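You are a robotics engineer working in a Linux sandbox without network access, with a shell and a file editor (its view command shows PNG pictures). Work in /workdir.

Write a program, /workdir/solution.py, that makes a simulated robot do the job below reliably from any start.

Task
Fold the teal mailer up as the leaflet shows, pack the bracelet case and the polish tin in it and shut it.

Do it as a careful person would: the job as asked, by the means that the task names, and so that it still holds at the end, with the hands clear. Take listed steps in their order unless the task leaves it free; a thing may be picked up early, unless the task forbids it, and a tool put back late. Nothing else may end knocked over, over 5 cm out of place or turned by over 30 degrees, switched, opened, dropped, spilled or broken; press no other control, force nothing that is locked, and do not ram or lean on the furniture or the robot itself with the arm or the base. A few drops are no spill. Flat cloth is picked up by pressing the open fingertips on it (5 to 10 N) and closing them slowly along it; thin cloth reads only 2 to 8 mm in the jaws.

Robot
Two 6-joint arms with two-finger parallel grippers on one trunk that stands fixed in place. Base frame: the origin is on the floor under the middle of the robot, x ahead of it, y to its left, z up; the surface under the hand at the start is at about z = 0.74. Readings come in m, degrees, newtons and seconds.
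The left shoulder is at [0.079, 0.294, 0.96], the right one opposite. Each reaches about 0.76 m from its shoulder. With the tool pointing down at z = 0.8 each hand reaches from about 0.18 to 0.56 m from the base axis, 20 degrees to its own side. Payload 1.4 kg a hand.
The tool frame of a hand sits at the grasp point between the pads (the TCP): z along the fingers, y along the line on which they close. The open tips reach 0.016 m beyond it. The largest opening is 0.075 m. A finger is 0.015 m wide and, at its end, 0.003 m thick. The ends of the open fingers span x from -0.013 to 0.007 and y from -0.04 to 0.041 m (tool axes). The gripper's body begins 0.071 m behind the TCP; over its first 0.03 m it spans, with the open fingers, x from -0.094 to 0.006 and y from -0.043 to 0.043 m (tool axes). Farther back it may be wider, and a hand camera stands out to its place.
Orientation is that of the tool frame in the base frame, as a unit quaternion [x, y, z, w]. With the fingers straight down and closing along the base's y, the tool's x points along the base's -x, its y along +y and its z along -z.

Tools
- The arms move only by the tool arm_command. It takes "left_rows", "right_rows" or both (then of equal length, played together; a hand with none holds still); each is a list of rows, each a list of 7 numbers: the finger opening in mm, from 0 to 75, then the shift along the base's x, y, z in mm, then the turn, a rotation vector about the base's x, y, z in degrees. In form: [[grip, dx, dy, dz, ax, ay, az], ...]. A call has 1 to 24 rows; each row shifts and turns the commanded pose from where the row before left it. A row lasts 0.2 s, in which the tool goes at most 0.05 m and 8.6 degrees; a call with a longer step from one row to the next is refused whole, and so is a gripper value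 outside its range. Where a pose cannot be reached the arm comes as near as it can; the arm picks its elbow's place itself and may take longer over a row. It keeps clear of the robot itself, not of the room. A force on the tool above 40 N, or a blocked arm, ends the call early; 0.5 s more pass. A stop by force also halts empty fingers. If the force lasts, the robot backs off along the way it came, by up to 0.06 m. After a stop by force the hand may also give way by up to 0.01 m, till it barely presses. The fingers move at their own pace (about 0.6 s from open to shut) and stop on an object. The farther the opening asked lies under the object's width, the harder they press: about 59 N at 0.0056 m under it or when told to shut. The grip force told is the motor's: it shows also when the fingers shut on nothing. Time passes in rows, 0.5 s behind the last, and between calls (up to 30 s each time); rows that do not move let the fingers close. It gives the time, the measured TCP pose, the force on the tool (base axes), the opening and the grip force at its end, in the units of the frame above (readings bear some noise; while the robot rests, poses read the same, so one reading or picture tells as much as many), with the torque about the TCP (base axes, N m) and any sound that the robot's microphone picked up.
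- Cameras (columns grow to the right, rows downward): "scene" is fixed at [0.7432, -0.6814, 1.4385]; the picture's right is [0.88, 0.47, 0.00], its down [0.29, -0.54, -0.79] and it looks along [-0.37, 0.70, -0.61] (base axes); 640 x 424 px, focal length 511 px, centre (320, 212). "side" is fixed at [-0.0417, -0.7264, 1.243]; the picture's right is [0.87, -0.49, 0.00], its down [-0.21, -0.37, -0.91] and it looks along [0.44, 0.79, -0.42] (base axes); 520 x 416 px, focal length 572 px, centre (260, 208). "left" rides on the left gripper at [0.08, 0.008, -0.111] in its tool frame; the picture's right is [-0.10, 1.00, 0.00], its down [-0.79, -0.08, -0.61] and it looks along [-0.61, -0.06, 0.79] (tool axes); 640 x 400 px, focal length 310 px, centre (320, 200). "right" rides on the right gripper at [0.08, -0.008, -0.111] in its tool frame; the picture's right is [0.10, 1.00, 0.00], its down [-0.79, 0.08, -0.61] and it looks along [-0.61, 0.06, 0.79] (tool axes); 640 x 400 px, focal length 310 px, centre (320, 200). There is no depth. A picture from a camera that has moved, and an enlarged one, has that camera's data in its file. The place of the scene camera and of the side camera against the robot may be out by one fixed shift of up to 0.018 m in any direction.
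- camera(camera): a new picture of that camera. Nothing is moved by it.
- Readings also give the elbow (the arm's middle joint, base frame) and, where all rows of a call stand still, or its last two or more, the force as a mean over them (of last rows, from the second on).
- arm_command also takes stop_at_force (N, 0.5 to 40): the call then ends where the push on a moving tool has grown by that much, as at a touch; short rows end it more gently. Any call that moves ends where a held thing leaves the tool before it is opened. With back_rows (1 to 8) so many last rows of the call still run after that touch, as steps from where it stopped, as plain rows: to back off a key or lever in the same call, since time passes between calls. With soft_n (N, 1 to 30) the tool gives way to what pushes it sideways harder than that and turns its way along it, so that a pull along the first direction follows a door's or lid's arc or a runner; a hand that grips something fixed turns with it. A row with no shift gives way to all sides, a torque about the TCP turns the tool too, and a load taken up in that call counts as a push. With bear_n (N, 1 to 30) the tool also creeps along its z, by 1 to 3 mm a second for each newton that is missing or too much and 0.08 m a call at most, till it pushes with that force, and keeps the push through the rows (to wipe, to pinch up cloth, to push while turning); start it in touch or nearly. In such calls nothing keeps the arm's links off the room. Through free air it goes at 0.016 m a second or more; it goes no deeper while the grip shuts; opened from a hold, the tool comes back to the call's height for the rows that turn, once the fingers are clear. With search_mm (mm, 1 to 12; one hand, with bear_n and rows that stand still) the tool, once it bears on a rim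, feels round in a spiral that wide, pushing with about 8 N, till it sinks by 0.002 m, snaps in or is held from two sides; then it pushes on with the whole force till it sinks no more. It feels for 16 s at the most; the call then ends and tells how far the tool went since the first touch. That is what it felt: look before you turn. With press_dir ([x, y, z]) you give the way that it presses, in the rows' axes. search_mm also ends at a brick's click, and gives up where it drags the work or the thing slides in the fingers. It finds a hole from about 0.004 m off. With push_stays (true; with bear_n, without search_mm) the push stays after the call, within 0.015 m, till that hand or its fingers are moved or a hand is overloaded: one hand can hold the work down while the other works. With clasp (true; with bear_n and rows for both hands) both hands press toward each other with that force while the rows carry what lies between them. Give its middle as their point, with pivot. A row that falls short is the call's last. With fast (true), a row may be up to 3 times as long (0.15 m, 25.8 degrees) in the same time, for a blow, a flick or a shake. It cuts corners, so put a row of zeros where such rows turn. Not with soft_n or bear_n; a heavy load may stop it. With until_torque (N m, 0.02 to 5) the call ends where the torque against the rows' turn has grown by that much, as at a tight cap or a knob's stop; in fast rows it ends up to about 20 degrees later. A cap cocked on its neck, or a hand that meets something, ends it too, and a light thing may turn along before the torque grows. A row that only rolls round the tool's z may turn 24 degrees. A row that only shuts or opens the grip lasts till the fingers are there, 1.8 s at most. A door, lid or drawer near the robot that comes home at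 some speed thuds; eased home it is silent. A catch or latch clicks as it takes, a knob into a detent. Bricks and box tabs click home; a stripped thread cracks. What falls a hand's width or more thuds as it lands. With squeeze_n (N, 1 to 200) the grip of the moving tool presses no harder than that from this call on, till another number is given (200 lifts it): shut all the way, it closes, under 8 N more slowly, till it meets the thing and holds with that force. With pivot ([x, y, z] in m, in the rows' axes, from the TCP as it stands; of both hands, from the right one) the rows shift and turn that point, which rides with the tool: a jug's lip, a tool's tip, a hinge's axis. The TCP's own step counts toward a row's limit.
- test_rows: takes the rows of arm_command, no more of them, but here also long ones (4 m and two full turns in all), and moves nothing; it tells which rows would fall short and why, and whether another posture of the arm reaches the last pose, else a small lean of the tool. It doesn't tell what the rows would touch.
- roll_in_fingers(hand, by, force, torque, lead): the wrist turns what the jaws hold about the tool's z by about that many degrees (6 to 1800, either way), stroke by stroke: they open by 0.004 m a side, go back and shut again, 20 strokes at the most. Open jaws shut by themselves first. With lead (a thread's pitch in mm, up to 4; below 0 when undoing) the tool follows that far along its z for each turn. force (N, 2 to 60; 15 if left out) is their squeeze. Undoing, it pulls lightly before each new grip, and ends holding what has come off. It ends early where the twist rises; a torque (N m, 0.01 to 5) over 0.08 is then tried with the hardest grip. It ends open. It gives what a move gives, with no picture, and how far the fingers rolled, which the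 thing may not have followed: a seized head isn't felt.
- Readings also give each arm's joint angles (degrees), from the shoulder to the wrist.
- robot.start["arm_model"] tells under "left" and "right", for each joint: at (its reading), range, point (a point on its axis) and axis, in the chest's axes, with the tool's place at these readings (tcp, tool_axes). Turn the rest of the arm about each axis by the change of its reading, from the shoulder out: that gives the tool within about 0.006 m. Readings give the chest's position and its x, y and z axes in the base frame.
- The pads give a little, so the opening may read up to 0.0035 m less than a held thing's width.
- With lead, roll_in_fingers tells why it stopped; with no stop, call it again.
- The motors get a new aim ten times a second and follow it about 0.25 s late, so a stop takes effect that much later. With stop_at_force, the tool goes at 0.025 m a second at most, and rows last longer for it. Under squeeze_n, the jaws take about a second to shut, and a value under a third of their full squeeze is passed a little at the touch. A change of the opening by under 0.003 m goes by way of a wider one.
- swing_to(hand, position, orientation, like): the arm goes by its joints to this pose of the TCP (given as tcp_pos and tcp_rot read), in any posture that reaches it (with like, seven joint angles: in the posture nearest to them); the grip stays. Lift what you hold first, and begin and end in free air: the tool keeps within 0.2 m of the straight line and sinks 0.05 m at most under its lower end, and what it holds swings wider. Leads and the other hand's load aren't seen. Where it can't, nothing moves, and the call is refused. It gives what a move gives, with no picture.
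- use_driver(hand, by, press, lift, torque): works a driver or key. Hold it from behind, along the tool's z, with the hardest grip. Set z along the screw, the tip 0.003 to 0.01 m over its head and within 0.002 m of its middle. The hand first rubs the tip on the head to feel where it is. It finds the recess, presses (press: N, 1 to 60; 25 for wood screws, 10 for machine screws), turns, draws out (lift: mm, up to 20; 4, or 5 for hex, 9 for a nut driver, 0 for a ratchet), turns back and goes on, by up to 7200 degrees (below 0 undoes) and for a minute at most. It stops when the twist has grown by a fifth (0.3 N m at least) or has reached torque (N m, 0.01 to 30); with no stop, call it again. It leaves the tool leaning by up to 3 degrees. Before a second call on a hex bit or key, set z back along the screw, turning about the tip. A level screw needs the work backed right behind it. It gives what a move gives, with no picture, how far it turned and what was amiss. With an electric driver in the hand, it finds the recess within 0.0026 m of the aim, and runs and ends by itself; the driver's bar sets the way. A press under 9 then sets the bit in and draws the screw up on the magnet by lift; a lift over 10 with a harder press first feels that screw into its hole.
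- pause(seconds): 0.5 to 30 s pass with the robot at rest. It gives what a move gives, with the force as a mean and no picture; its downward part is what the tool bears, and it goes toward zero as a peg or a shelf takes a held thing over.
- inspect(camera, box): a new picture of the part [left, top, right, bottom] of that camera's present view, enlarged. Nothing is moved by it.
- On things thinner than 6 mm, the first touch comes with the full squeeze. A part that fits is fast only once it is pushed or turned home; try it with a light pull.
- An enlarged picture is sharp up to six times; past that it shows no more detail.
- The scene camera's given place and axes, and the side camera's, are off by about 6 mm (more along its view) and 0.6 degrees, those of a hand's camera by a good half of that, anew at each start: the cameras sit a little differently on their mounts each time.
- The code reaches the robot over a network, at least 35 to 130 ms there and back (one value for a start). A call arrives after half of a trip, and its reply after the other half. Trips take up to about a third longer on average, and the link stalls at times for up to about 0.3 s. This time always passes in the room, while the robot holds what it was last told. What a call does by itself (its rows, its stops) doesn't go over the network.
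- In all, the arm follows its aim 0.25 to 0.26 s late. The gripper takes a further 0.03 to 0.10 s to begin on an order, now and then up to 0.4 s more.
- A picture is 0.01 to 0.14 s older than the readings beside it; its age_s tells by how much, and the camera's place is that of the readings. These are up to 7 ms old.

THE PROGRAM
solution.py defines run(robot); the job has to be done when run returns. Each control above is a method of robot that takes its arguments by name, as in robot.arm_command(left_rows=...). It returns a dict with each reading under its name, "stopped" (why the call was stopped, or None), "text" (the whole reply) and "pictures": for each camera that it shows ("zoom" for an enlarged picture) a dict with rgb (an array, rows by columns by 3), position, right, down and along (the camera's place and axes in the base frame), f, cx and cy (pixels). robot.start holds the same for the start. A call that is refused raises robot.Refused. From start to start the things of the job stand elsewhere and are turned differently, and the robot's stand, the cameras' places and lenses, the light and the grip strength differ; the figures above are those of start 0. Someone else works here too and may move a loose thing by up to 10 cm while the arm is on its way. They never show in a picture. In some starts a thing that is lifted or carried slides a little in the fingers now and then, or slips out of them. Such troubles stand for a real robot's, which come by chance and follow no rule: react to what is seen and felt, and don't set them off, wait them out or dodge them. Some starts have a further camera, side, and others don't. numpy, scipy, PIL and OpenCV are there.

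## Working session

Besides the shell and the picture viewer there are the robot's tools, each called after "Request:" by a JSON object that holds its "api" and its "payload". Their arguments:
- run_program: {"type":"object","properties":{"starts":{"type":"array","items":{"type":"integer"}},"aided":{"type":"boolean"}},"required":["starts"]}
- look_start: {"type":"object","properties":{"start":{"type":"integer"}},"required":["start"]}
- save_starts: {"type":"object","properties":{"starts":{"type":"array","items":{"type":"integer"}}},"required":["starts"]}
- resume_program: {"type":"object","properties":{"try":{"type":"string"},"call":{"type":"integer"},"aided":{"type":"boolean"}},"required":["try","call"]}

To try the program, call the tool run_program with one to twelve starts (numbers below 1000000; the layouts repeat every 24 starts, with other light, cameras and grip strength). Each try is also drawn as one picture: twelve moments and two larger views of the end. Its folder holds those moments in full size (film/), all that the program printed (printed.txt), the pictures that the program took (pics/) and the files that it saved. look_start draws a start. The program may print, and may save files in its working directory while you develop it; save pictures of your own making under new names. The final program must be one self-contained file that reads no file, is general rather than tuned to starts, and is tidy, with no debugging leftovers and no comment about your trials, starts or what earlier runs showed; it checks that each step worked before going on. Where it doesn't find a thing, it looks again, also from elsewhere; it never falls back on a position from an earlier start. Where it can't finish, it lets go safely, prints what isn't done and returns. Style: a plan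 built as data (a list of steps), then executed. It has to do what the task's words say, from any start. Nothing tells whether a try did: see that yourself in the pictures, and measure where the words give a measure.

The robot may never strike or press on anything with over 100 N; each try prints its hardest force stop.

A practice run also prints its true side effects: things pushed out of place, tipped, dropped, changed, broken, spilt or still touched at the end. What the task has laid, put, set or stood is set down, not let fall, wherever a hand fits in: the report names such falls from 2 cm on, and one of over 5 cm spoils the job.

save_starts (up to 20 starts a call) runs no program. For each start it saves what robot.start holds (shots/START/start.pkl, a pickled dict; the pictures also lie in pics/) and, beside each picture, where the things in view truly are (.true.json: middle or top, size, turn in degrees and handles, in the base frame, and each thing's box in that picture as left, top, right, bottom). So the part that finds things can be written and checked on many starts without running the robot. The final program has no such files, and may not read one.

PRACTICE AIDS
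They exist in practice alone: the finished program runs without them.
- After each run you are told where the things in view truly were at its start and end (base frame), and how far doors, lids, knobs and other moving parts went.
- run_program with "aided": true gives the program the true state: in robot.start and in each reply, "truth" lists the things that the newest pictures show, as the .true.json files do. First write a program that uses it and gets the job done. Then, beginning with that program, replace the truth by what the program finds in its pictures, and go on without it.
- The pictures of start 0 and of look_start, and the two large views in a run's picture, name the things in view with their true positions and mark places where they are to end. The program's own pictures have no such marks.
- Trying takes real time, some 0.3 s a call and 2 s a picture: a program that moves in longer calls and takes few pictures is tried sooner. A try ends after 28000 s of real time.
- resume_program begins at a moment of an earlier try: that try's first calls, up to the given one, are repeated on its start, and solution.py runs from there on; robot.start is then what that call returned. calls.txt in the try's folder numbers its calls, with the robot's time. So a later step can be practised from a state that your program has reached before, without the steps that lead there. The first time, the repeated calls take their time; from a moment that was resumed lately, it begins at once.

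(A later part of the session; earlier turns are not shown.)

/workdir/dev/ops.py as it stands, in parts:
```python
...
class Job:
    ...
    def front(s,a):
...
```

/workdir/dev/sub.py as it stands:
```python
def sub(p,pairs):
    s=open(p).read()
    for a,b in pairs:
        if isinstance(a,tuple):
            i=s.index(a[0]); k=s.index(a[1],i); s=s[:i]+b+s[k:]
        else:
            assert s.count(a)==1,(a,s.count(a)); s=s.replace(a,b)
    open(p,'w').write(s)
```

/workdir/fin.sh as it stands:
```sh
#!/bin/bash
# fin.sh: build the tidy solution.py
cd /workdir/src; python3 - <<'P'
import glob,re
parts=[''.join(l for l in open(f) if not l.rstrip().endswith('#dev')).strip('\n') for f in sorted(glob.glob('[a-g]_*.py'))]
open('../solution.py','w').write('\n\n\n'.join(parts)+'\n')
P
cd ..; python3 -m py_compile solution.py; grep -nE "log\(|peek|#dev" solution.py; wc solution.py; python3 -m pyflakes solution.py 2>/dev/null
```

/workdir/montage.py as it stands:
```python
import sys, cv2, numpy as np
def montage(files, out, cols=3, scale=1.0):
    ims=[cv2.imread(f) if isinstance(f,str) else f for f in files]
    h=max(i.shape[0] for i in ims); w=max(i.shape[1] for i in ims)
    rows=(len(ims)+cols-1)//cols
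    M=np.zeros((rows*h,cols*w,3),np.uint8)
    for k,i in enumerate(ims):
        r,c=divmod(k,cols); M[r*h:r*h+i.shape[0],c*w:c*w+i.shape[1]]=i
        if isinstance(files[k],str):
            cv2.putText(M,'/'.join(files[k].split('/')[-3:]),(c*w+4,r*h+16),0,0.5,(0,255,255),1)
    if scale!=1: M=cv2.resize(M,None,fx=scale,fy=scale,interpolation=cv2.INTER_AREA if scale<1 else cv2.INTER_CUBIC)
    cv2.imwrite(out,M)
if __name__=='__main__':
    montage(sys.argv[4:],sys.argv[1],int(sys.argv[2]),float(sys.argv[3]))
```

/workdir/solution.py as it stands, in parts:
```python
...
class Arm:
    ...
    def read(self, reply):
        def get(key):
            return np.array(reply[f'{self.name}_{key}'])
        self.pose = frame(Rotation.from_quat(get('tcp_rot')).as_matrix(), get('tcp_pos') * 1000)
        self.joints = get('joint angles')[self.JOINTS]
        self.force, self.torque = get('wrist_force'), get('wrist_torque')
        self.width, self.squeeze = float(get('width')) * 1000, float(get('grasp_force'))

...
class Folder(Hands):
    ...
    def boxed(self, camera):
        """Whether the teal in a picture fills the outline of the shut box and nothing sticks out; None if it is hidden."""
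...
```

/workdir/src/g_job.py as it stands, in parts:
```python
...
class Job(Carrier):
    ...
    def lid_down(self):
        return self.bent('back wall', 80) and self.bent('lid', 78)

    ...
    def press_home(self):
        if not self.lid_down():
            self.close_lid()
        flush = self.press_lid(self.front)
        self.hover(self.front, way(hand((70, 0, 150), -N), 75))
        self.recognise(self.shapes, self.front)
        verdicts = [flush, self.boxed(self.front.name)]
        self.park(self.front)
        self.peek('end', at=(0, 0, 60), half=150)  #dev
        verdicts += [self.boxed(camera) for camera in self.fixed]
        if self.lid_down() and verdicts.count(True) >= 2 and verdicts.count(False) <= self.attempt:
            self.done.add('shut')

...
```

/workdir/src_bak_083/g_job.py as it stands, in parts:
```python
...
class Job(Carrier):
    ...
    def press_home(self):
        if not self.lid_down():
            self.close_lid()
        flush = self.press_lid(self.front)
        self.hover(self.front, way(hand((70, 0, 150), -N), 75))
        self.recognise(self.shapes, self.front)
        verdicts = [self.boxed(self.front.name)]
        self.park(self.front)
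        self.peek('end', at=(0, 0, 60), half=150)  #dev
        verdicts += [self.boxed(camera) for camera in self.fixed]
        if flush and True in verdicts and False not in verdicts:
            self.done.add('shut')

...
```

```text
truly, at the start (base frame, m): teal mailer middle [0.336, -0.018, 0.741], turned 28.0 degrees; bracelet case middle [0.529, 0.442, 0.748], turned -48.0 degrees; teal mailer inside top [0.336, -0.017, 0.742], turned 28.0 degrees; polish tin middle [0.295, -0.328, 0.748], turned 140.0 degrees; teal mailer left front ear middle [0.278, -0.152, 0.741], turned to -0.0 degrees (shut 90.0, open 0.0); teal mailer front wall middle [0.38, -0.1, 0.741], turned to -0.0 degrees (shut 90.0, open 0.0); teal mailer wall top middle [0.394, -0.128, 0.741], turned to -0.0 degrees (shut 90.0, open 0.0); teal mailer left side middle [0.235, -0.071, 0.741], turned to -0.0 degrees (shut 90.0, open 0.0); teal mailer inner wall middle [0.408, -0.155, 0.741], turned to -0.0 degrees (shut 90.0, open 0.0); teal mailer left back ear middle [0.193, 0.01, 0.741], turned to 0.0 degrees (shut 90.0, open 0.0); teal mailer right front ear middle [0.48, -0.046, 0.741], turned to -0.0 degrees (shut 90.0, open 0.0); teal mailer back wall middle [0.293, 0.065, 0.741], turned to -0.0 degrees (shut 90.0, open 0.0); teal mailer right side middle [0.438, 0.035, 0.741], turned to -0.0 degrees (shut 90.0, open 0.0); teal mailer lid flap middle [0.212, 0.22, 0.741], turned to 0.0 degrees (shut 90.0, open 0.0); teal mailer right back ear middle [0.395, 0.116, 0.741], turned to 0.0 degrees (shut 90.0, open 0.0); teal mailer left lid wing middle [0.158, 0.099, 0.741], turned to 0.0 degrees (shut 90.0, open 0.0)
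truly, at the end (base frame, m): teal mailer middle [0.393, -0.111, 0.741], turned 1.0 degrees; teal mailer wall top middle [0.395, -0.174, 0.798], turned to 94.8 degrees (shut 90.0, open 0.0); teal mailer front wall middle [0.395, -0.176, 0.77], turned to 89.6 degrees (shut 90.0, open 0.0); teal mailer inner wall middle [0.395, -0.171, 0.769], turned to 84.5 degrees (shut 90.0, open 0.0); teal mailer lid flap middle [0.395, -0.167, 0.769], turned to 85.8 degrees (shut 90.0, open 0.0); teal mailer right front ear middle [0.451, -0.172, 0.769], turned to 89.6 degrees (shut 90.0, open 0.0); teal mailer lid middle [0.393, -0.106, 0.796], turned to 94.1 degrees (shut 90.0, open 0.0); teal mailer left lid wing middle [0.312, -0.11, 0.774], turned to 92.6 degrees (shut 90.0, open 0.0); teal mailer left side middle [0.307, -0.113, 0.77], turned to 89.9 degrees (shut 90.0, open 0.0); teal mailer right lid wing middle [0.474, -0.107, 0.774], turned to 95.4 degrees (shut 90.0, open 0.0); teal mailer right side middle [0.479, -0.109, 0.77], turned to 90.0 degrees (shut 90.0, open 0.0); teal mailer back wall middle [0.392, -0.046, 0.77], turned to 88.0 degrees (shut 90.0, open 0.0); copper face plate middle [0.4, -0.6, 0.747], turned -90.0 degrees
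truly, parts that move: teal mailer left front ear turns from 90 (shut) to 0 (open) degrees: -0 at the start, -8.4 to 147.9 on the way, 89.6 at the end; teal mailer front wall turns from 90 (shut) to 0 (open) degrees: -0 at the start, -0.1 to 90.6 on the way, 89.6 at the end; teal mailer wall top turns from 90 (shut) to 0 (open) degrees: -0 at the start, -0 to 102.4 on the way, 94.8 at the end; teal mailer left side turns from 90 (shut) to 0 (open) degrees: -0 at the start, -0 to 145 on the way, 89.9 at the end; teal mailer inner wall turns from 90 (shut) to 0 (open) degrees: -0 at the start, -0.1 to 107.4 on the way, 84.5 at the end; teal mailer left back ear turns from 90 (shut) to 0 (open) degrees: 0 at the start, -8.7 to 156.8 on the way, 89.5 at the end; teal mailer right front ear turns from 90 (shut) to 0 (open) degrees: -0 at the start, -1.8 to 151.3 on the way, 89.6 at the end; teal mailer back wall turns from 90 (shut) to 0 (open) degrees: -0 at the start, -11.1 to 90.5 on the way, 88 at the end
The mailer is folded, packed and shut.

start 140: the program ran to its end; ended at 887 s after 602 calls; force stops 0; side effects: none; picture: runs/086_start140/film.png
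truly, at the start (base frame, m): teal mailer middle [0.469, 0.075, 0.741], turned 174.0 degrees; bracelet case middle [0.567, 0.364, 0.748], turned 168.0 degrees; teal mailer inside top [0.469, 0.074, 0.742], turned 174.0 degrees; polish tin middle [0.384, -0.29, 0.748], turned 31.0 degrees; teal mailer right lid wing middle [0.347, -0.1, 0.741], turned to 0.0 degrees (shut 90.0, open 0.0); teal mailer right back ear middle [0.346, -0.005, 0.741], turned to 0.0 degrees (shut 90.0, open 0.0); teal mailer right front ear middle [0.364, 0.178, 0.741], turned to -0.0 degrees (shut 90.0, open 0.0); teal mailer right side middle [0.355, 0.086, 0.741], turned to -0.0 degrees (shut 90.0, open 0.0); teal mailer lid middle [0.451, -0.107, 0.741], turned to -0.0 degrees (shut 90.0, open 0.0); teal mailer back wall middle [0.46, -0.018, 0.741], turned to -0.0 degrees (shut 90.0, open 0.0); teal mailer front wall middle [0.478, 0.168, 0.741], turned to -0.0 degrees (shut 90.0, open 0.0); teal mailer lid flap middle [0.442, -0.192, 0.741], turned to -0.0 degrees (shut 90.0, open 0.0); teal mailer wall top middle [0.481, 0.199, 0.741], turned to -0.0 degrees (shut 90.0, open 0.0); teal mailer inner wall middle [0.484, 0.229, 0.741], turned to -0.0 degrees (shut 90.0, open 0.0); teal mailer left lid wing middle [0.554, -0.12, 0.741], turned to 0.0 degrees (shut 90.0, open 0.0); teal mailer left back ear middle [0.574, -0.027, 0.741], turned to 0.0 degrees (shut 90.0, open 0.0)
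truly, at the end (base frame, m): teal mailer middle [0.425, 0.107, 0.741], turned 179.0 degrees; teal mailer wall top middle [0.426, 0.17, 0.798], turned to 90.2 degrees (shut 90.0, open 0.0); teal mailer front wall middle [0.426, 0.172, 0.77], turned to 89.5 degrees (shut 90.0, open 0.0); teal mailer inner wall middle [0.426, 0.167, 0.77], turned to 89.2 degrees (shut 90.0, open 0.0); teal mailer lid flap middle [0.426, 0.164, 0.768], turned to 85.3 degrees (shut 90.0, open 0.0); teal mailer right lid wing middle [0.345, 0.105, 0.774], turned to 96.9 degrees (shut 90.0, open 0.0); teal mailer right side middle [0.339, 0.108, 0.77], turned to 89.6 degrees (shut 90.0, open 0.0); teal mailer lid middle [0.425, 0.102, 0.795], turned to 94.5 degrees (shut 90.0, open 0.0); teal mailer left side middle [0.511, 0.106, 0.77], turned to 90.6 degrees (shut 90.0, open 0.0); teal mailer right back ear middle [0.368, 0.045, 0.769], turned to 89.5 degrees (shut 90.0, open 0.0); teal mailer back wall middle [0.424, 0.042, 0.77], turned to 88.0 degrees (shut 90.0, open 0.0); copper face plate middle [0.5, -0.65, 0.747], turned -90.0 degrees
truly, parts that move: teal mailer right lid wing turns from 90 (shut) to 0 (open) degrees: 0 at the start, 0 to 163.7 on the way, 96.9 at the end; teal mailer right back ear turns from 90 (shut) to 0 (open) degrees: 0 at the start, -17.5 to 146.9 on the way, 89.5 at the end; teal mailer right front ear turns from 90 (shut) to 0 (open) degrees: -0 at the start, -17 to 147.2 on the way, 89.6 at the end; teal mailer right side turns from 90 (shut) to 0 (open) degrees: -0 at the start, -21.1 to 149.1 on the way, 89.6 at the end; teal mailer lid turns from 90 (shut) to 0 (open) degrees: -0 at the start, -0.6 to 94.6 on the way, 94.5 at the end; teal mailer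 back wall turns from 90 (shut) to 0 (open) degrees: -0 at the start, -11.3 to 90.4 on the way, 88 at the end; teal mailer front wall turns from 90 (shut) to 0 (open) degrees: -0 at the start, -0.1 to 90.6 on the way, 89.5 at the end; teal mailer lid flap turns from 90 (shut) to 0 (open) degrees: -0 at the start, -0 to 116.4 on the way, 85.3 at the end
The mailer is folded, packed and shut.

start 141: the program ran to its end; ended at 963 s after 702 calls; force stops 0; side effects: none; picture: runs/086_start141/film.png
truly, at the start (base frame, m): teal mailer middle [0.383, -0.03, 0.741], turned -144.0 degrees; bracelet case middle [0.354, 0.333, 0.748], turned -7.0 degrees; teal mailer inside top [0.384, -0.031, 0.742], turned -144.0 degrees; polish tin middle [0.476, -0.294, 0.75], turned 5.0 degrees; teal mailer left front ear middle [0.423, 0.111, 0.741], turned to -0.0 degrees (shut 90.0, open 0.0); teal mailer inner wall middle [0.293, 0.095, 0.741], turned to -0.0 degrees (shut 90.0, open 0.0); teal mailer wall top middle [0.311, 0.071, 0.741], turned to -0.0 degrees (shut 90.0, open 0.0); teal mailer front wall middle [0.329, 0.045, 0.741], turned to -0.0 degrees (shut 90.0, open 0.0); teal mailer left side middle [0.476, 0.036, 0.741], turned to -0.0 degrees (shut 90.0, open 0.0); teal mailer right front ear middle [0.237, -0.022, 0.741], turned to -0.0 degrees (shut 90.0, open 0.0); copper face plate middle [0.4, -0.65, 0.747], turned -90.0 degrees; teal mailer left back ear middle [0.529, -0.038, 0.741], turned to -0.0 degrees (shut 90.0, open 0.0); teal mailer right side middle [0.29, -0.097, 0.741], turned to 0.0 degrees (shut 90.0, open 0.0); teal mailer right lid wing middle [0.407, -0.242, 0.741], turned to 0.0 degrees (shut 90.0, open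 0.0); teal mailer back wall middle [0.437, -0.106, 0.741], turned to 0.0 degrees (shut 90.0, open 0.0); teal mailer right back ear middle [0.343, -0.171, 0.741], turned to 0.0 degrees (shut 90.0, open 0.0)
truly, at the end (base frame, m): teal mailer middle [0.423, 0.141, 0.741], turned -175.0 degrees; bracelet case middle [0.429, 0.116, 0.75], turned 5.0 degrees; teal mailer wall top middle [0.418, 0.204, 0.798], turned to 93.9 degrees (shut 90.0, open 0.0); teal mailer lid flap middle [0.418, 0.197, 0.784], turned to 91.4 degrees (shut 90.0, open 0.0); teal mailer front wall middle [0.418, 0.206, 0.77], turned to 89.5 degrees (shut 90.0, open 0.0); teal mailer inner wall middle [0.418, 0.201, 0.77], turned to 85.9 degrees (shut 90.0, open 0.0); teal mailer lid middle [0.423, 0.135, 0.803], turned to 87.2 degrees (shut 90.0, open 0.0); teal mailer right lid wing middle [0.342, 0.134, 0.783], turned to 93.7 degrees (shut 90.0, open 0.0); teal mailer right side middle [0.337, 0.135, 0.77], turned to 89.6 degrees (shut 90.0, open 0.0); teal mailer left lid wing middle [0.503, 0.147, 0.782], turned to 96.3 degrees (shut 90.0, open 0.0); teal mailer left side middle [0.508, 0.148, 0.77], turned to 90.2 degrees (shut 90.0, open 0.0); teal mailer back wall middle [0.428, 0.076, 0.77], turned to 87.6 degrees (shut 90.0, open 0.0); copper face plate middle [0.4, -0.65, 0.747], turned -90.0 degrees
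truly, parts that move: teal mailer left front ear turns from 90 (shut) to 0 (open) degrees: -0 at the start, -1.7 to 153.2 on the way, 89.6 at the end; teal mailer inner wall turns from 90 (shut) to 0 (open) degrees: -0 at the start, -0.1 to 97.3 on the way, 85.9 at the end; teal mailer wall top turns from 90 (shut) to 0 (open) degrees: -0 at the start, -0 to 99.4 on the way, 93.9 at the end; teal mailer front wall turns from 90 (shut) to 0 (open) degrees: -0 at the start, -0.1 to 90.6 on the way, 89.5 at the end; teal mailer left side turns from 90 (shut) to 0 (open) degrees: -0 at the start, -0 to 139.1 on the way, 90.2 at the end; teal mailer right front ear turns from 90 (shut) to 0 (open) degrees: -0 at the start, -9.7 to 147.2 on the way, 89.6 at the end; teal mailer left back ear turns from 90 (shut) to 0 (open) degrees: -0 at the start, -2 to 152.7 on the way, 89.6 at the end; teal mailer right side turns from 90 (shut) to 0 (open) degrees: 0 at the start, 0 to 145.6 on the way, 89.6 at the end
The mailer is folded, packed and shut.

start 142: the program ran to its end; ended at 912 s after 611 calls; force stops 0; side effects: none; picture: runs/086_start142/film.png
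truly, at the start (base frame, m): teal mailer middle [0.39, -0.061, 0.741], turned -179.0 degrees; bracelet case middle [0.285, 0.264, 0.748], turned -115.0 degrees; teal mailer inside top [0.39, -0.062, 0.742], turned -179.0 degrees; polish tin middle [0.242, -0.418, 0.748], turned 7.0 degrees; teal mailer right front ear middle [0.275, 0.03, 0.741], turned to -0.0 degrees (shut 90.0, open 0.0); teal mailer inner wall middle [0.388, 0.094, 0.741], turned to -0.0 degrees (shut 90.0, open 0.0); teal mailer wall top middle [0.389, 0.063, 0.741], turned to -0.0 degrees (shut 90.0, open 0.0); teal mailer front wall middle [0.389, 0.033, 0.741], turned to -0.0 degrees (shut 90.0, open 0.0); teal mailer right side middle [0.275, -0.062, 0.741], turned to -0.0 degrees (shut 90.0, open 0.0); teal mailer right lid wing middle [0.288, -0.248, 0.741], turned to 0.0 degrees (shut 90.0, open 0.0); teal mailer lid middle [0.392, -0.243, 0.741], turned to -0.0 degrees (shut 90.0, open 0.0); teal mailer right back ear middle [0.276, -0.153, 0.741], turned to 0.0 degrees (shut 90.0, open 0.0); teal mailer back wall middle [0.391, -0.154, 0.741], turned to -0.0 degrees (shut 90.0, open 0.0); teal mailer left front ear middle [0.503, 0.032, 0.741], turned to -0.0 degrees (shut 90.0, open 0.0); teal mailer lid flap middle [0.392, -0.329, 0.741], turned to -0.0 degrees (shut 90.0, open 0.0); teal mailer left lid wing middle [0.495, -0.246, 0.741], turned to 0.0 degrees (shut 90.0, open 0.0)
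truly, at the end (base frame, m): teal mailer middle [0.39, 0.152, 0.741], turned -177.0 degrees; teal mailer wall top middle [0.388, 0.214, 0.798], turned to 94.2 degrees (shut 90.0, open 0.0); teal mailer front wall middle [0.387, 0.217, 0.77], turned to 89.5 degrees (shut 90.0, open 0.0); teal mailer inner wall middle [0.388, 0.211, 0.77], turned to 85.1 degrees (shut 90.0, open 0.0); teal mailer lid flap middle [0.388, 0.208, 0.768], turned to 85.4 degrees (shut 90.0, open 0.0); teal mailer lid middle [0.391, 0.146, 0.795], turned to 94.5 degrees (shut 90.0, open 0.0); teal mailer right lid wing middle [0.309, 0.145, 0.774], turned to 92.0 degrees (shut 90.0, open 0.0); teal mailer right side middle [0.304, 0.148, 0.77], turned to 89.6 degrees (shut 90.0, open 0.0); teal mailer left lid wing middle [0.471, 0.153, 0.774], turned to 96.1 degrees (shut 90.0, open 0.0); teal mailer left side middle [0.476, 0.156, 0.77], turned to 90.3 degrees (shut 90.0, open 0.0); teal mailer back wall middle [0.394, 0.086, 0.77], turned to 88.0 degrees (shut 90.0, open 0.0)
truly, parts that move: teal mailer right front ear turns from 90 (shut) to 0 (open) degrees: -0 at the start, -3.1 to 145.9 on the way, 89.6 at the end; teal mailer inner wall turns from 90 (shut) to 0 (open) degrees: -0 at the start, -0 to 104.3 on the way, 85.1 at the end; teal mailer wall top turns from 90 (shut) to 0 (open) degrees: -0 at the start, -0.3 to 96.2 on the way, 94.2 at the end; teal mailer front wall turns from 90 (shut) to 0 (open) degrees: -0 at the start, -0.1 to 91.6 on the way, 89.5 at the end; teal mailer right side turns from 90 (shut) to 0 (open) degrees: -0 at the start, -0 to 140.4 on the way, 89.6 at the end; teal mailer right lid wing turns from 90 (shut) to 0 (open) degrees: 0 at the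 start, 0 to 155.9 on the way, 92 at the end; teal mailer lid turns from 90 (shut) to 0 (open) degrees: -0 at the start, -0.6 to 94.5 on the way, 94.5 at the end; teal mailer right back ear turns from 90 (shut) to 0 (open) degrees: 0 at the start, -3.3 to 154 on the way, 89.5 at the end
The mailer is folded, packed and shut.

start 143: the program ran to its end; ended at 962 s after 659 calls; force stops 0; side effects: none; picture: runs/086_start143/film.png
truly, at the start (base frame, m): teal mailer middle [0.421, -0.035, 0.741], turned 151.0 degrees; bracelet case middle [0.535, 0.297, 0.748], turned -132.0 degrees; teal mailer inside top [0.42, -0.036, 0.742], turned 151.0 degrees; polish tin middle [0.511, -0.408, 0.748], turned 36.0 degrees; teal mailer lid middle [0.333, -0.195, 0.741], turned to -0.0 degrees (shut 90.0, open 0.0); teal mailer right lid wing middle [0.24, -0.148, 0.741], turned to 0.0 degrees (shut 90.0, open 0.0); teal mailer back wall middle [0.376, -0.116, 0.741], turned to -0.0 degrees (shut 90.0, open 0.0); teal mailer right back ear middle [0.277, -0.06, 0.741], turned to 0.0 degrees (shut 90.0, open 0.0); teal mailer lid flap middle [0.292, -0.27, 0.741], turned to -0.0 degrees (shut 90.0, open 0.0); teal mailer left lid wing middle [0.422, -0.248, 0.741], turned to 0.0 degrees (shut 90.0, open 0.0); teal mailer right side middle [0.321, 0.02, 0.741], turned to -0.0 degrees (shut 90.0, open 0.0); teal mailer left back ear middle [0.477, -0.17, 0.741], turned to 0.0 degrees (shut 90.0, open 0.0); teal mailer left side middle [0.521, -0.09, 0.741], turned to -0.0 degrees (shut 90.0, open 0.0); teal mailer front wall middle [0.466, 0.047, 0.741], turned to -0.0 degrees (shut 90.0, open 0.0); teal mailer right front ear middle [0.365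, 0.1, 0.741], turned to -0.0 degrees (shut 90.0, open 0.0); teal mailer wall top middle [0.481, 0.074, 0.741], turned to -0.0 degrees (shut 90.0, open 0.0)
truly, at the end (base frame, m): teal mailer middle [0.412, 0.226, 0.741], turned -174.0 degrees; bracelet case middle [0.418, 0.197, 0.75], turned -174.0 degrees; teal mailer inside top [0.412, 0.224, 0.742], turned -174.0 degrees; polish tin middle [0.409, 0.243, 0.75], turned -8.0 degrees; teal mailer wall top middle [0.406, 0.288, 0.798], turned to 89.1 degrees (shut 90.0, open 0.0); teal mailer front wall middle [0.405, 0.29, 0.77], turned to 89.5 degrees (shut 90.0, open 0.0); teal mailer inner wall middle [0.406, 0.285, 0.77], turned to 90.2 degrees (shut 90.0, open 0.0); teal mailer right side middle [0.326, 0.217, 0.77], turned to 89.7 degrees (shut 90.0, open 0.0); teal mailer right back ear middle [0.362, 0.157, 0.769], turned to 87.3 degrees (shut 90.0, open 0.0); teal mailer left side middle [0.497, 0.234, 0.77], turned to 90.5 degrees (shut 90.0, open 0.0); teal mailer left back ear middle [0.474, 0.169, 0.769], turned to 89.9 degrees (shut 90.0, open 0.0); teal mailer back wall middle [0.421, 0.134, 0.749], turned to 15.3 degrees (shut 90.0, open 0.0); teal mailer right lid wing middle [0.347, 0.065, 0.815], turned to 93.0 degrees (shut 90.0, open 0.0); teal mailer lid middle [0.429, 0.062, 0.797], turned to 27.4 degrees (shut 90.0, open 0.0); teal mailer lid flap middle [0.432, 0.027, 0.861], turned to 70.2 degrees (shut 90.0, open 0.0); leaflet middle [0.755, -0.197, 0.873], turned -88.0 degrees
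truly, parts that move: teal mailer lid turns from 90 (shut) to 0 (open) degrees: -0 at the start, -0.6 to 58.6 on the way, 27.4 at the end; teal mailer right lid wing turns from 90 (shut) to 0 (open) degrees: 0 at the start, 0 to 157.1 on the way, 93 at the end; teal mailer back wall turns from 90 (shut) to 0 (open) degrees: -0 at the start, -10.9 to 90.4 on the way, 15.3 at the end; teal mailer right back ear turns from 90 (shut) to 0 (open) degrees: 0 at the start, -5.9 to 149 on the way, 87.3 at the end; teal mailer lid flap turns from 90 (shut) to 0 (open) degrees: -0 at the start, -0 to 113.2 on the way, 70.2 at the end; teal mailer left lid wing turns from 90 (shut) to 0 (open) degrees: 0 at the start, 0 to 164 on the way, 97.1 at the end; teal mailer right side turns from 90 (shut) to 0 (open) degrees: -0 at the start, -0 to 142.7 on the way, 89.7 at the end; teal mailer left back ear turns from 90 (shut) to 0 (open) degrees: 0 at the start, -3.2 to 153.8 on the way, 89.9 at the end
Could not press the lid shut: it did not take.
Not done: press the lid shut.

start 144: the program ran to its end; ended at 829 s after 571 calls; force stops 0; side effects: none; picture: runs/086_start144/film.png
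truly, at the start (base frame, m): teal mailer middle [0.433, 0.014, 0.741], turned 171.0 degrees; bracelet case middle [0.419, 0.403, 0.748], turned 59.0 degrees; teal mailer inside top [0.433, 0.013, 0.742], turned 171.0 degrees; polish tin middle [0.448, -0.279, 0.75], turned -34.0 degrees; teal mailer right back ear middle [0.306, -0.059, 0.741], turned to 0.0 degrees (shut 90.0, open 0.0); teal mailer right lid wing middle [0.302, -0.155, 0.741], turned to 0.0 degrees (shut 90.0, open 0.0); teal mailer back wall middle [0.419, -0.078, 0.741], turned to -0.0 degrees (shut 90.0, open 0.0); teal mailer right side middle [0.32, 0.031, 0.741], turned to -0.0 degrees (shut 90.0, open 0.0); teal mailer lid middle [0.406, -0.167, 0.741], turned to 0.0 degrees (shut 90.0, open 0.0); teal mailer lid flap middle [0.393, -0.251, 0.741], turned to -0.0 degrees (shut 90.0, open 0.0); teal mailer right front ear middle [0.334, 0.122, 0.741], turned to -0.0 degrees (shut 90.0, open 0.0); teal mailer left back ear middle [0.532, -0.094, 0.741], turned to 0.0 degrees (shut 90.0, open 0.0); teal mailer left lid wing middle [0.508, -0.186, 0.741], turned to 0.0 degrees (shut 90.0, open 0.0); teal mailer front wall middle [0.447, 0.106, 0.741], turned to -0.0 degrees (shut 90.0, open 0.0); teal mailer left side middle [0.547, -0.004, 0.741], turned to 0.0 degrees (shut 90.0, open 0.0); teal mailer wall top middle [0.452, 0.136, 0.741], turned to -0.0 degrees (shut 90.0, open 0.0)
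truly, at the end (base frame, m): teal mailer middle [0.409, 0.135, 0.741], turned 172.0 degrees; teal mailer wall top middle [0.418, 0.197, 0.798], turned to 92.5 degrees (shut 90.0, open 0.0); teal mailer front wall middle [0.418, 0.199, 0.77], turned to 89.5 degrees (shut 90.0, open 0.0); teal mailer inner wall middle [0.417, 0.194, 0.77], turned to 86.8 degrees (shut 90.0, open 0.0); teal mailer lid flap middle [0.417, 0.191, 0.768], turned to 85.4 degrees (shut 90.0, open 0.0); teal mailer right lid wing middle [0.329, 0.143, 0.774], turned to 95.5 degrees (shut 90.0, open 0.0); teal mailer right side middle [0.323, 0.147, 0.77], turned to 89.6 degrees (shut 90.0, open 0.0); teal mailer lid middle [0.408, 0.129, 0.795], turned to 94.5 degrees (shut 90.0, open 0.0); teal mailer left side middle [0.494, 0.123, 0.77], turned to 90.4 degrees (shut 90.0, open 0.0); teal mailer back wall middle [0.399, 0.07, 0.77], turned to 88.0 degrees (shut 90.0, open 0.0); copper face plate middle [0.45, -0.6, 0.747], turned -90.0 degrees; straight brass ray middle [0.342, -0.747, 0.745], turned 86.0 degrees; wavy copper ray middle [0.392, -0.752, 0.745], turned 89.0 degrees
truly, parts that move: teal mailer right back ear turns from 90 (shut) to 0 (open) degrees: 0 at the start, -14.8 to 148.5 on the way, 89.5 at the end; teal mailer right lid wing turns from 90 (shut) to 0 (open) degrees: 0 at the start, 0 to 161.9 on the way, 95.5 at the end; teal mailer back wall turns from 90 (shut) to 0 (open) degrees: -0 at the start, -11 to 90.5 on the way, 88 at the end; teal mailer right side turns from 90 (shut) to 0 (open) degrees: -0 at the start, -0 to 148 on the way, 89.6 at the end; teal mailer lid turns from 90 (shut) to 0 (open) degrees: 0 at the start, -0.7 to 94.5 on the way, 94.5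 at the end; teal mailer lid flap turns from 90 (shut) to 0 (open) degrees: -0 at the start, -0 to 122.6 on the way, 85.4 at the end; teal mailer right front ear turns from 90 (shut) to 0 (open) degrees: -0 at the start, -14.6 to 152.5 on the way, 89.6 at the end; teal mailer left back ear turns from 90 (shut) to 0 (open) degrees: 0 at the start, -2.1 to 152.4 on the way, 89.5 at the end
The mailer is folded, packed and shut.

start 145: the program ran to its end; ended at 863 s after 571 calls; force stops 0; side effects: none; picture: runs/086_start145/film.png
truly, at the start (base frame, m): teal mailer middle [0.475, -0.143, 0.741], turned 146.0 degrees; bracelet case middle [0.651, 0.157, 0.748], turned -69.0 degrees; teal mailer inside top [0.474, -0.144, 0.742], turned 146.0 degrees; polish tin middle [0.382, -0.392, 0.75], turned 131.0 degrees; teal mailer lid flap middle [0.326, -0.366, 0.741], turned to -0.0 degrees (shut 90.0, open 0.0); copper face plate middle [0.5, -0.75, 0.747], turned -90.0 degrees; teal mailer left lid wing middle [0.458, -0.355, 0.741], turned to 0.0 degrees (shut 90.0, open 0.0); teal mailer lid middle [0.374, -0.295, 0.741], turned to -0.0 degrees (shut 90.0, open 0.0); teal mailer right lid wing middle [0.285, -0.24, 0.741], turned to 0.0 degrees (shut 90.0, open 0.0); straight brass ray middle [0.392, -0.897, 0.745], turned 86.0 degrees; wavy copper ray middle [0.442, -0.901, 0.745], turned 89.0 degrees; teal mailer left back ear middle [0.519, -0.282, 0.741], turned to 0.0 degrees (shut 90.0, open 0.0); straight brass ray middle [0.495, -0.896, 0.745], turned 88.0 degrees; teal mailer back wall middle [0.423, -0.22, 0.741], turned to 0.0 degrees (shut 90.0, open 0.0)
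truly, at the end (base frame, m): teal mailer middle [0.411, 0.028, 0.741], turned 179.0 degrees; bracelet case middle [0.407, 0.353, 0.748], turned 180.0 degrees; teal mailer inside top [0.411, 0.027, 0.742], turned 179.0 degrees; polish tin middle [0.528, 0.351, 0.748], turned -167.0 degrees; teal mailer lid flap middle [0.408, -0.24, 0.741], turned to 0.4 degrees (shut 90.0, open 0.0); teal mailer inner wall middle [0.413, 0.17, 0.784], turned to 25.1 degrees (shut 90.0, open 0.0); teal mailer wall top middle [0.413, 0.148, 0.763], turned to -1.0 degrees (shut 90.0, open 0.0); teal mailer right lid wing middle [0.305, -0.156, 0.741], turned to 0.6 degrees (shut 90.0, open 0.0); teal mailer lid middle [0.409, -0.154, 0.741], turned to 0.0 degrees (shut 90.0, open 0.0); teal mailer front wall middle [0.413, 0.119, 0.752], turned to 21.8 degrees (shut 90.0, open 0.0); teal mailer right front ear middle [0.353, 0.096, 0.771], turned to 81.2 degrees (shut 90.0, open 0.0); teal mailer left lid wing middle [0.512, -0.159, 0.748], turned to 17.8 degrees (shut 90.0, open 0.0); teal mailer left front ear middle [0.477, 0.098, 0.775], turned to 73.5 degrees (shut 90.0, open 0.0); teal mailer back wall middle [0.41, -0.065, 0.741], turned to -0.0 degrees (shut 90.0, open 0.0); teal mailer right back ear middle [0.352, -0.033, 0.771], turned to 90.4 degrees (shut 90.0, open 0.0); teal mailer right side middle [0.324, 0.029, 0.77], turned to 86.2 degrees (shut 90.0, open 0.0)
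truly, parts that move: teal mailer lid flap turns from 90 (shut) to 0 (open) degrees: -0 at the start, -0 to 0.9 on the way, 0.4 at the end; teal mailer left lid wing turns from 90 (shut) to 0 (open) degrees: 0 at the start, 0 to 36.5 on the way, 17.8 at the end; teal mailer lid turns from 90 (shut) to 0 (open) degrees: -0 at the start, -0.3 to 11.6 on the way, 0 at the end; teal mailer right lid wing turns from 90 (shut) to 0 (open) degrees: 0 at the start, 0 to 0.9 on the way, 0.6 at the end; teal mailer left back ear turns from 90 (shut) to 0 (open) degrees: 0 at the start, -3.1 to 152.8 on the way, 87.4 at the end; teal mailer back wall turns from 90 (shut) to 0 (open) degrees: 0 at the start, -11 to 7 on the way, -0 at the end; teal mailer right front ear turns from 90 (shut) to 0 (open) degrees: -0 at the start, -10.3 to 149.4 on the way, 81.2 at the end; teal mailer right side turns from 90 (shut) to 0 (open) degrees: -0 at the start, -0 to 145.9 on the way, 86.2 at the end
Could not click the tabs home: the fingers do not hold the double wall.
Not done: click the tabs home; fold the far wing; slide the tray along; fold the near wing; lift the back wall; fold the flap; fold the back wall up; pack the bracelet case; pack the polish tin; lead the lid over and tuck the flap in; press the lid shut.

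start 146: the program ran to its end; ended at 899 s after 597 calls; force stops 0; side effects: none; picture: runs/086_start146/film.png
truly, at the start (base frame, m): teal mailer middle [0.498, 0.006, 0.741], turned 172.0 degrees; bracelet case middle [0.462, 0.305, 0.748], turned 80.0 degrees; teal mailer inside top [0.497, 0.005, 0.742], turned 172.0 degrees; polish tin middle [0.323, -0.316, 0.748], turned -149.0 degrees; teal mailer right lid wing middle [0.369, -0.164, 0.741], turned to 0.0 degrees (shut 90.0, open 0.0); teal mailer right back ear middle [0.372, -0.069, 0.741], turned to 0.0 degrees (shut 90.0, open 0.0); teal mailer lid middle [0.472, -0.175, 0.741], turned to -0.0 degrees (shut 90.0, open 0.0); teal mailer right side middle [0.384, 0.022, 0.741], turned to -0.0 degrees (shut 90.0, open 0.0); teal mailer back wall middle [0.484, -0.086, 0.741], turned to -0.0 degrees (shut 90.0, open 0.0); teal mailer lid flap middle [0.46, -0.259, 0.741], turned to -0.0 degrees (shut 90.0, open 0.0); teal mailer right front ear middle [0.397, 0.113, 0.741], turned to -0.0 degrees (shut 90.0, open 0.0); teal mailer left lid wing middle [0.574, -0.193, 0.741], turned to 0.0 degrees (shut 90.0, open 0.0); teal mailer left back ear middle [0.598, -0.101, 0.741], turned to 0.0 degrees (shut 90.0, open 0.0); teal mailer front wall middle [0.511, 0.098, 0.741], turned to -0.0 degrees (shut 90.0, open 0.0); teal mailer left side middle [0.611, -0.01, 0.741], turned to -0.0 degrees (shut 90.0, open 0.0); teal mailer wall top middle [0.515, 0.129, 0.741], turned to -0.0 degrees (shut 90.0, open 0.0)
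truly, at the end (base frame, m): teal mailer middle [0.404, 0.131, 0.741], turned -178.0 degrees; teal mailer wall top middle [0.402, 0.194, 0.798], turned to 89.4 degrees (shut 90.0, open 0.0); teal mailer front wall middle [0.402, 0.196, 0.77], turned to 89.5 degrees (shut 90.0, open 0.0); teal mailer inner wall middle [0.402, 0.191, 0.77], turned to 90.0 degrees (shut 90.0, open 0.0); teal mailer lid flap middle [0.402, 0.187, 0.768], turned to 85.4 degrees (shut 90.0, open 0.0); teal mailer right lid wing middle [0.324, 0.126, 0.774], turned to 95.3 degrees (shut 90.0, open 0.0); teal mailer right side middle [0.318, 0.128, 0.77], turned to 89.7 degrees (shut 90.0, open 0.0); teal mailer lid middle [0.404, 0.126, 0.795], turned to 94.4 degrees (shut 90.0, open 0.0); teal mailer left side middle [0.49, 0.134, 0.77], turned to 90.3 degrees (shut 90.0, open 0.0); teal mailer right back ear middle [0.349, 0.067, 0.769], turned to 89.5 degrees (shut 90.0, open 0.0); teal mailer back wall middle [0.406, 0.066, 0.77], turned to 88.0 degrees (shut 90.0, open 0.0); copper face plate middle [0.45, -0.65, 0.747], turned -90.0 degrees
truly, parts that move: teal mailer right lid wing turns from 90 (shut) to 0 (open) degrees: 0 at the start, 0 to 161 on the way, 95.3 at the end; teal mailer right back ear turns from 90 (shut) to 0 (open) degrees: 0 at the start, -12.3 to 155.1 on the way, 89.5 at the end; teal mailer lid turns from 90 (shut) to 0 (open) degrees: -0 at the start, -0.7 to 94.6 on the way, 94.4 at the end; teal mailer right side turns from 90 (shut) to 0 (open) degrees: -0 at the start, -0.1 to 146.8 on the way, 89.7 at the end; teal mailer back wall turns from 90 (shut) to 0 (open) degrees: -0 at the start, -10.6 to 90.4 on the way, 88 at the end; teal mailer lid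 flap turns from 90 (shut) to 0 (open) degrees: -0 at the start, -0 to 116.9 on the way, 85.4 at the end; teal mailer right front ear turns from 90 (shut) to 0 (open) degrees: -0 at the start, -12.1 to 152.3 on the way, 89.6 at the end; teal mailer left lid wing turns from 90 (shut) to 0 (open) degrees: 0 at the start, 0 to 165.9 on the way, 98.3 at the end
The mailer is folded, packed and shut.

start 147: the program ran to its end; ended at 895 s after 604 calls; force stops 0; side effects: none; picture: runs/086_start147/film.png
truly, at the start (base frame, m): teal mailer middle [0.488, -0.144, 0.741], turned 168.0 degrees; bracelet case middle [0.516, 0.311, 0.748], turned -57.0 degrees; teal mailer inside top [0.488, -0.145, 0.742], turned 168.0 degrees; polish tin middle [0.368, -0.356, 0.75], turned -71.0 degrees; teal mailer right front ear middle [0.395, -0.031, 0.741], turned to 0.0 degrees (shut 90.0, open 0.0); teal mailer inner wall middle [0.52, 0.007, 0.741], turned to -0.0 degrees (shut 90.0, open 0.0); teal mailer right side middle [0.376, -0.12, 0.741], turned to 0.0 degrees (shut 90.0, open 0.0); teal mailer wall top middle [0.514, -0.022, 0.741], turned to -0.0 degrees (shut 90.0, open 0.0); teal mailer front wall middle [0.507, -0.052, 0.741], turned to -0.0 degrees (shut 90.0, open 0.0); teal mailer lid flap middle [0.433, -0.406, 0.741], turned to 0.0 degrees (shut 90.0, open 0.0); teal mailer right lid wing middle [0.348, -0.304, 0.741], turned to 0.0 degrees (shut 90.0, open 0.0); teal mailer right back ear middle [0.357, -0.21, 0.741], turned to 0.0 degrees (shut 90.0, open 0.0); teal mailer lid middle [0.45, -0.322, 0.741], turned to -0.0 degrees (shut 90.0, open 0.0); teal mailer left front ear middle [0.619, -0.078, 0.741], turned to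 -0.0 degrees (shut 90.0, open 0.0); teal mailer back wall middle [0.469, -0.235, 0.741], turned to -0.0 degrees (shut 90.0, open 0.0); teal mailer left side middle [0.6, -0.167, 0.741], turned to -0.0 degrees (shut 90.0, open 0.0)
truly, at the end (base frame, m): teal mailer middle [0.415, 0.122, 0.741], turned 180.0 degrees; teal mailer wall top middle [0.415, 0.184, 0.798], turned to 94.4 degrees (shut 90.0, open 0.0); teal mailer front wall middle [0.415, 0.187, 0.77], turned to 89.6 degrees (shut 90.0, open 0.0); teal mailer inner wall middle [0.415, 0.182, 0.77], turned to 84.9 degrees (shut 90.0, open 0.0); teal mailer lid flap middle [0.415, 0.178, 0.768], turned to 85.4 degrees (shut 90.0, open 0.0); teal mailer right lid wing middle [0.335, 0.12, 0.774], turned to 95.9 degrees (shut 90.0, open 0.0); teal mailer right side middle [0.329, 0.123, 0.77], turned to 90.4 degrees (shut 90.0, open 0.0); teal mailer lid middle [0.415, 0.116, 0.795], turned to 94.4 degrees (shut 90.0, open 0.0); teal mailer left side middle [0.501, 0.121, 0.77], turned to 90.7 degrees (shut 90.0, open 0.0); teal mailer back wall middle [0.414, 0.056, 0.77], turned to 88.0 degrees (shut 90.0, open 0.0)
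truly, parts that move: teal mailer right front ear turns from 90 (shut) to 0 (open) degrees: 0 at the start, -11.2 to 158.9 on the way, 89.6 at the end; teal mailer inner wall turns from 90 (shut) to 0 (open) degrees: -0 at the start, -0 to 108.4 on the way, 84.9 at the end; teal mailer right side turns from 90 (shut) to 0 (open) degrees: 0 at the start, 0 to 146.3 on the way, 90.4 at the end; teal mailer wall top turns from 90 (shut) to 0 (open) degrees: -0 at the start, -0.2 to 103 on the way, 94.4 at the end; teal mailer front wall turns from 90 (shut) to 0 (open) degrees: -0 at the start, -0.2 to 90.8 on the way, 89.6 at the end; teal mailer lid flap turns from 90 (shut) to 0 (open) degrees: 0 at the start, 0 to 115.5 on the way, 85.4 at the end; teal mailer right lid wing turns from 90 (shut) to 0 (open) degrees: 0 at the start, 0 to 162 on the way, 95.9 at the end; teal mailer right back ear turns from 90 (shut) to 0 (open) degrees: 0 at the start, -11.4 to 155.2 on the way, 89.5 at the end
The mailer is folded, packed and shut.
```

```bash
cd /workdir && cp solution.py final_v3.py && cat > /tmp/ed.py <<'E'
exec(open('dev/sub.py').read())
sub('src/g_job.py',[
("verdicts = [flush, self.boxed(self.front.name)]","verdicts = [self.boxed(self.front.name)]"),
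("if self.lid_down() and verdicts.count(True) >= 2 and verdicts.count(False) <= self.attempt:","if flush and True in verdicts and False not in verdicts:"),
])
E
python3 /tmp/ed.py; ./fin.sh | tail -1; diff final_v3.py solution.py; cp solution.py final_v4.py; python3 montage.py pics/m.png 3 0.7 $(for s in 141 143 145; do ls runs/086_start$s/pics/*_left.png | tail -1; done) $(for s in 141 143 145; do ls runs/086_start$s/film/*.png | tail -1; done)
```

```text
  1986  12047 100940 solution.py
1895c1895
<         verdicts = [flush, self.boxed(self.front.name)]
---
>         verdicts = [self.boxed(self.front.name)]
1898c1898
<         if self.lid_down() and verdicts.count(True) >= 2 and verdicts.count(False) <= self.attempt:
---
>         if flush and True in verdicts and False not in verdicts:
```

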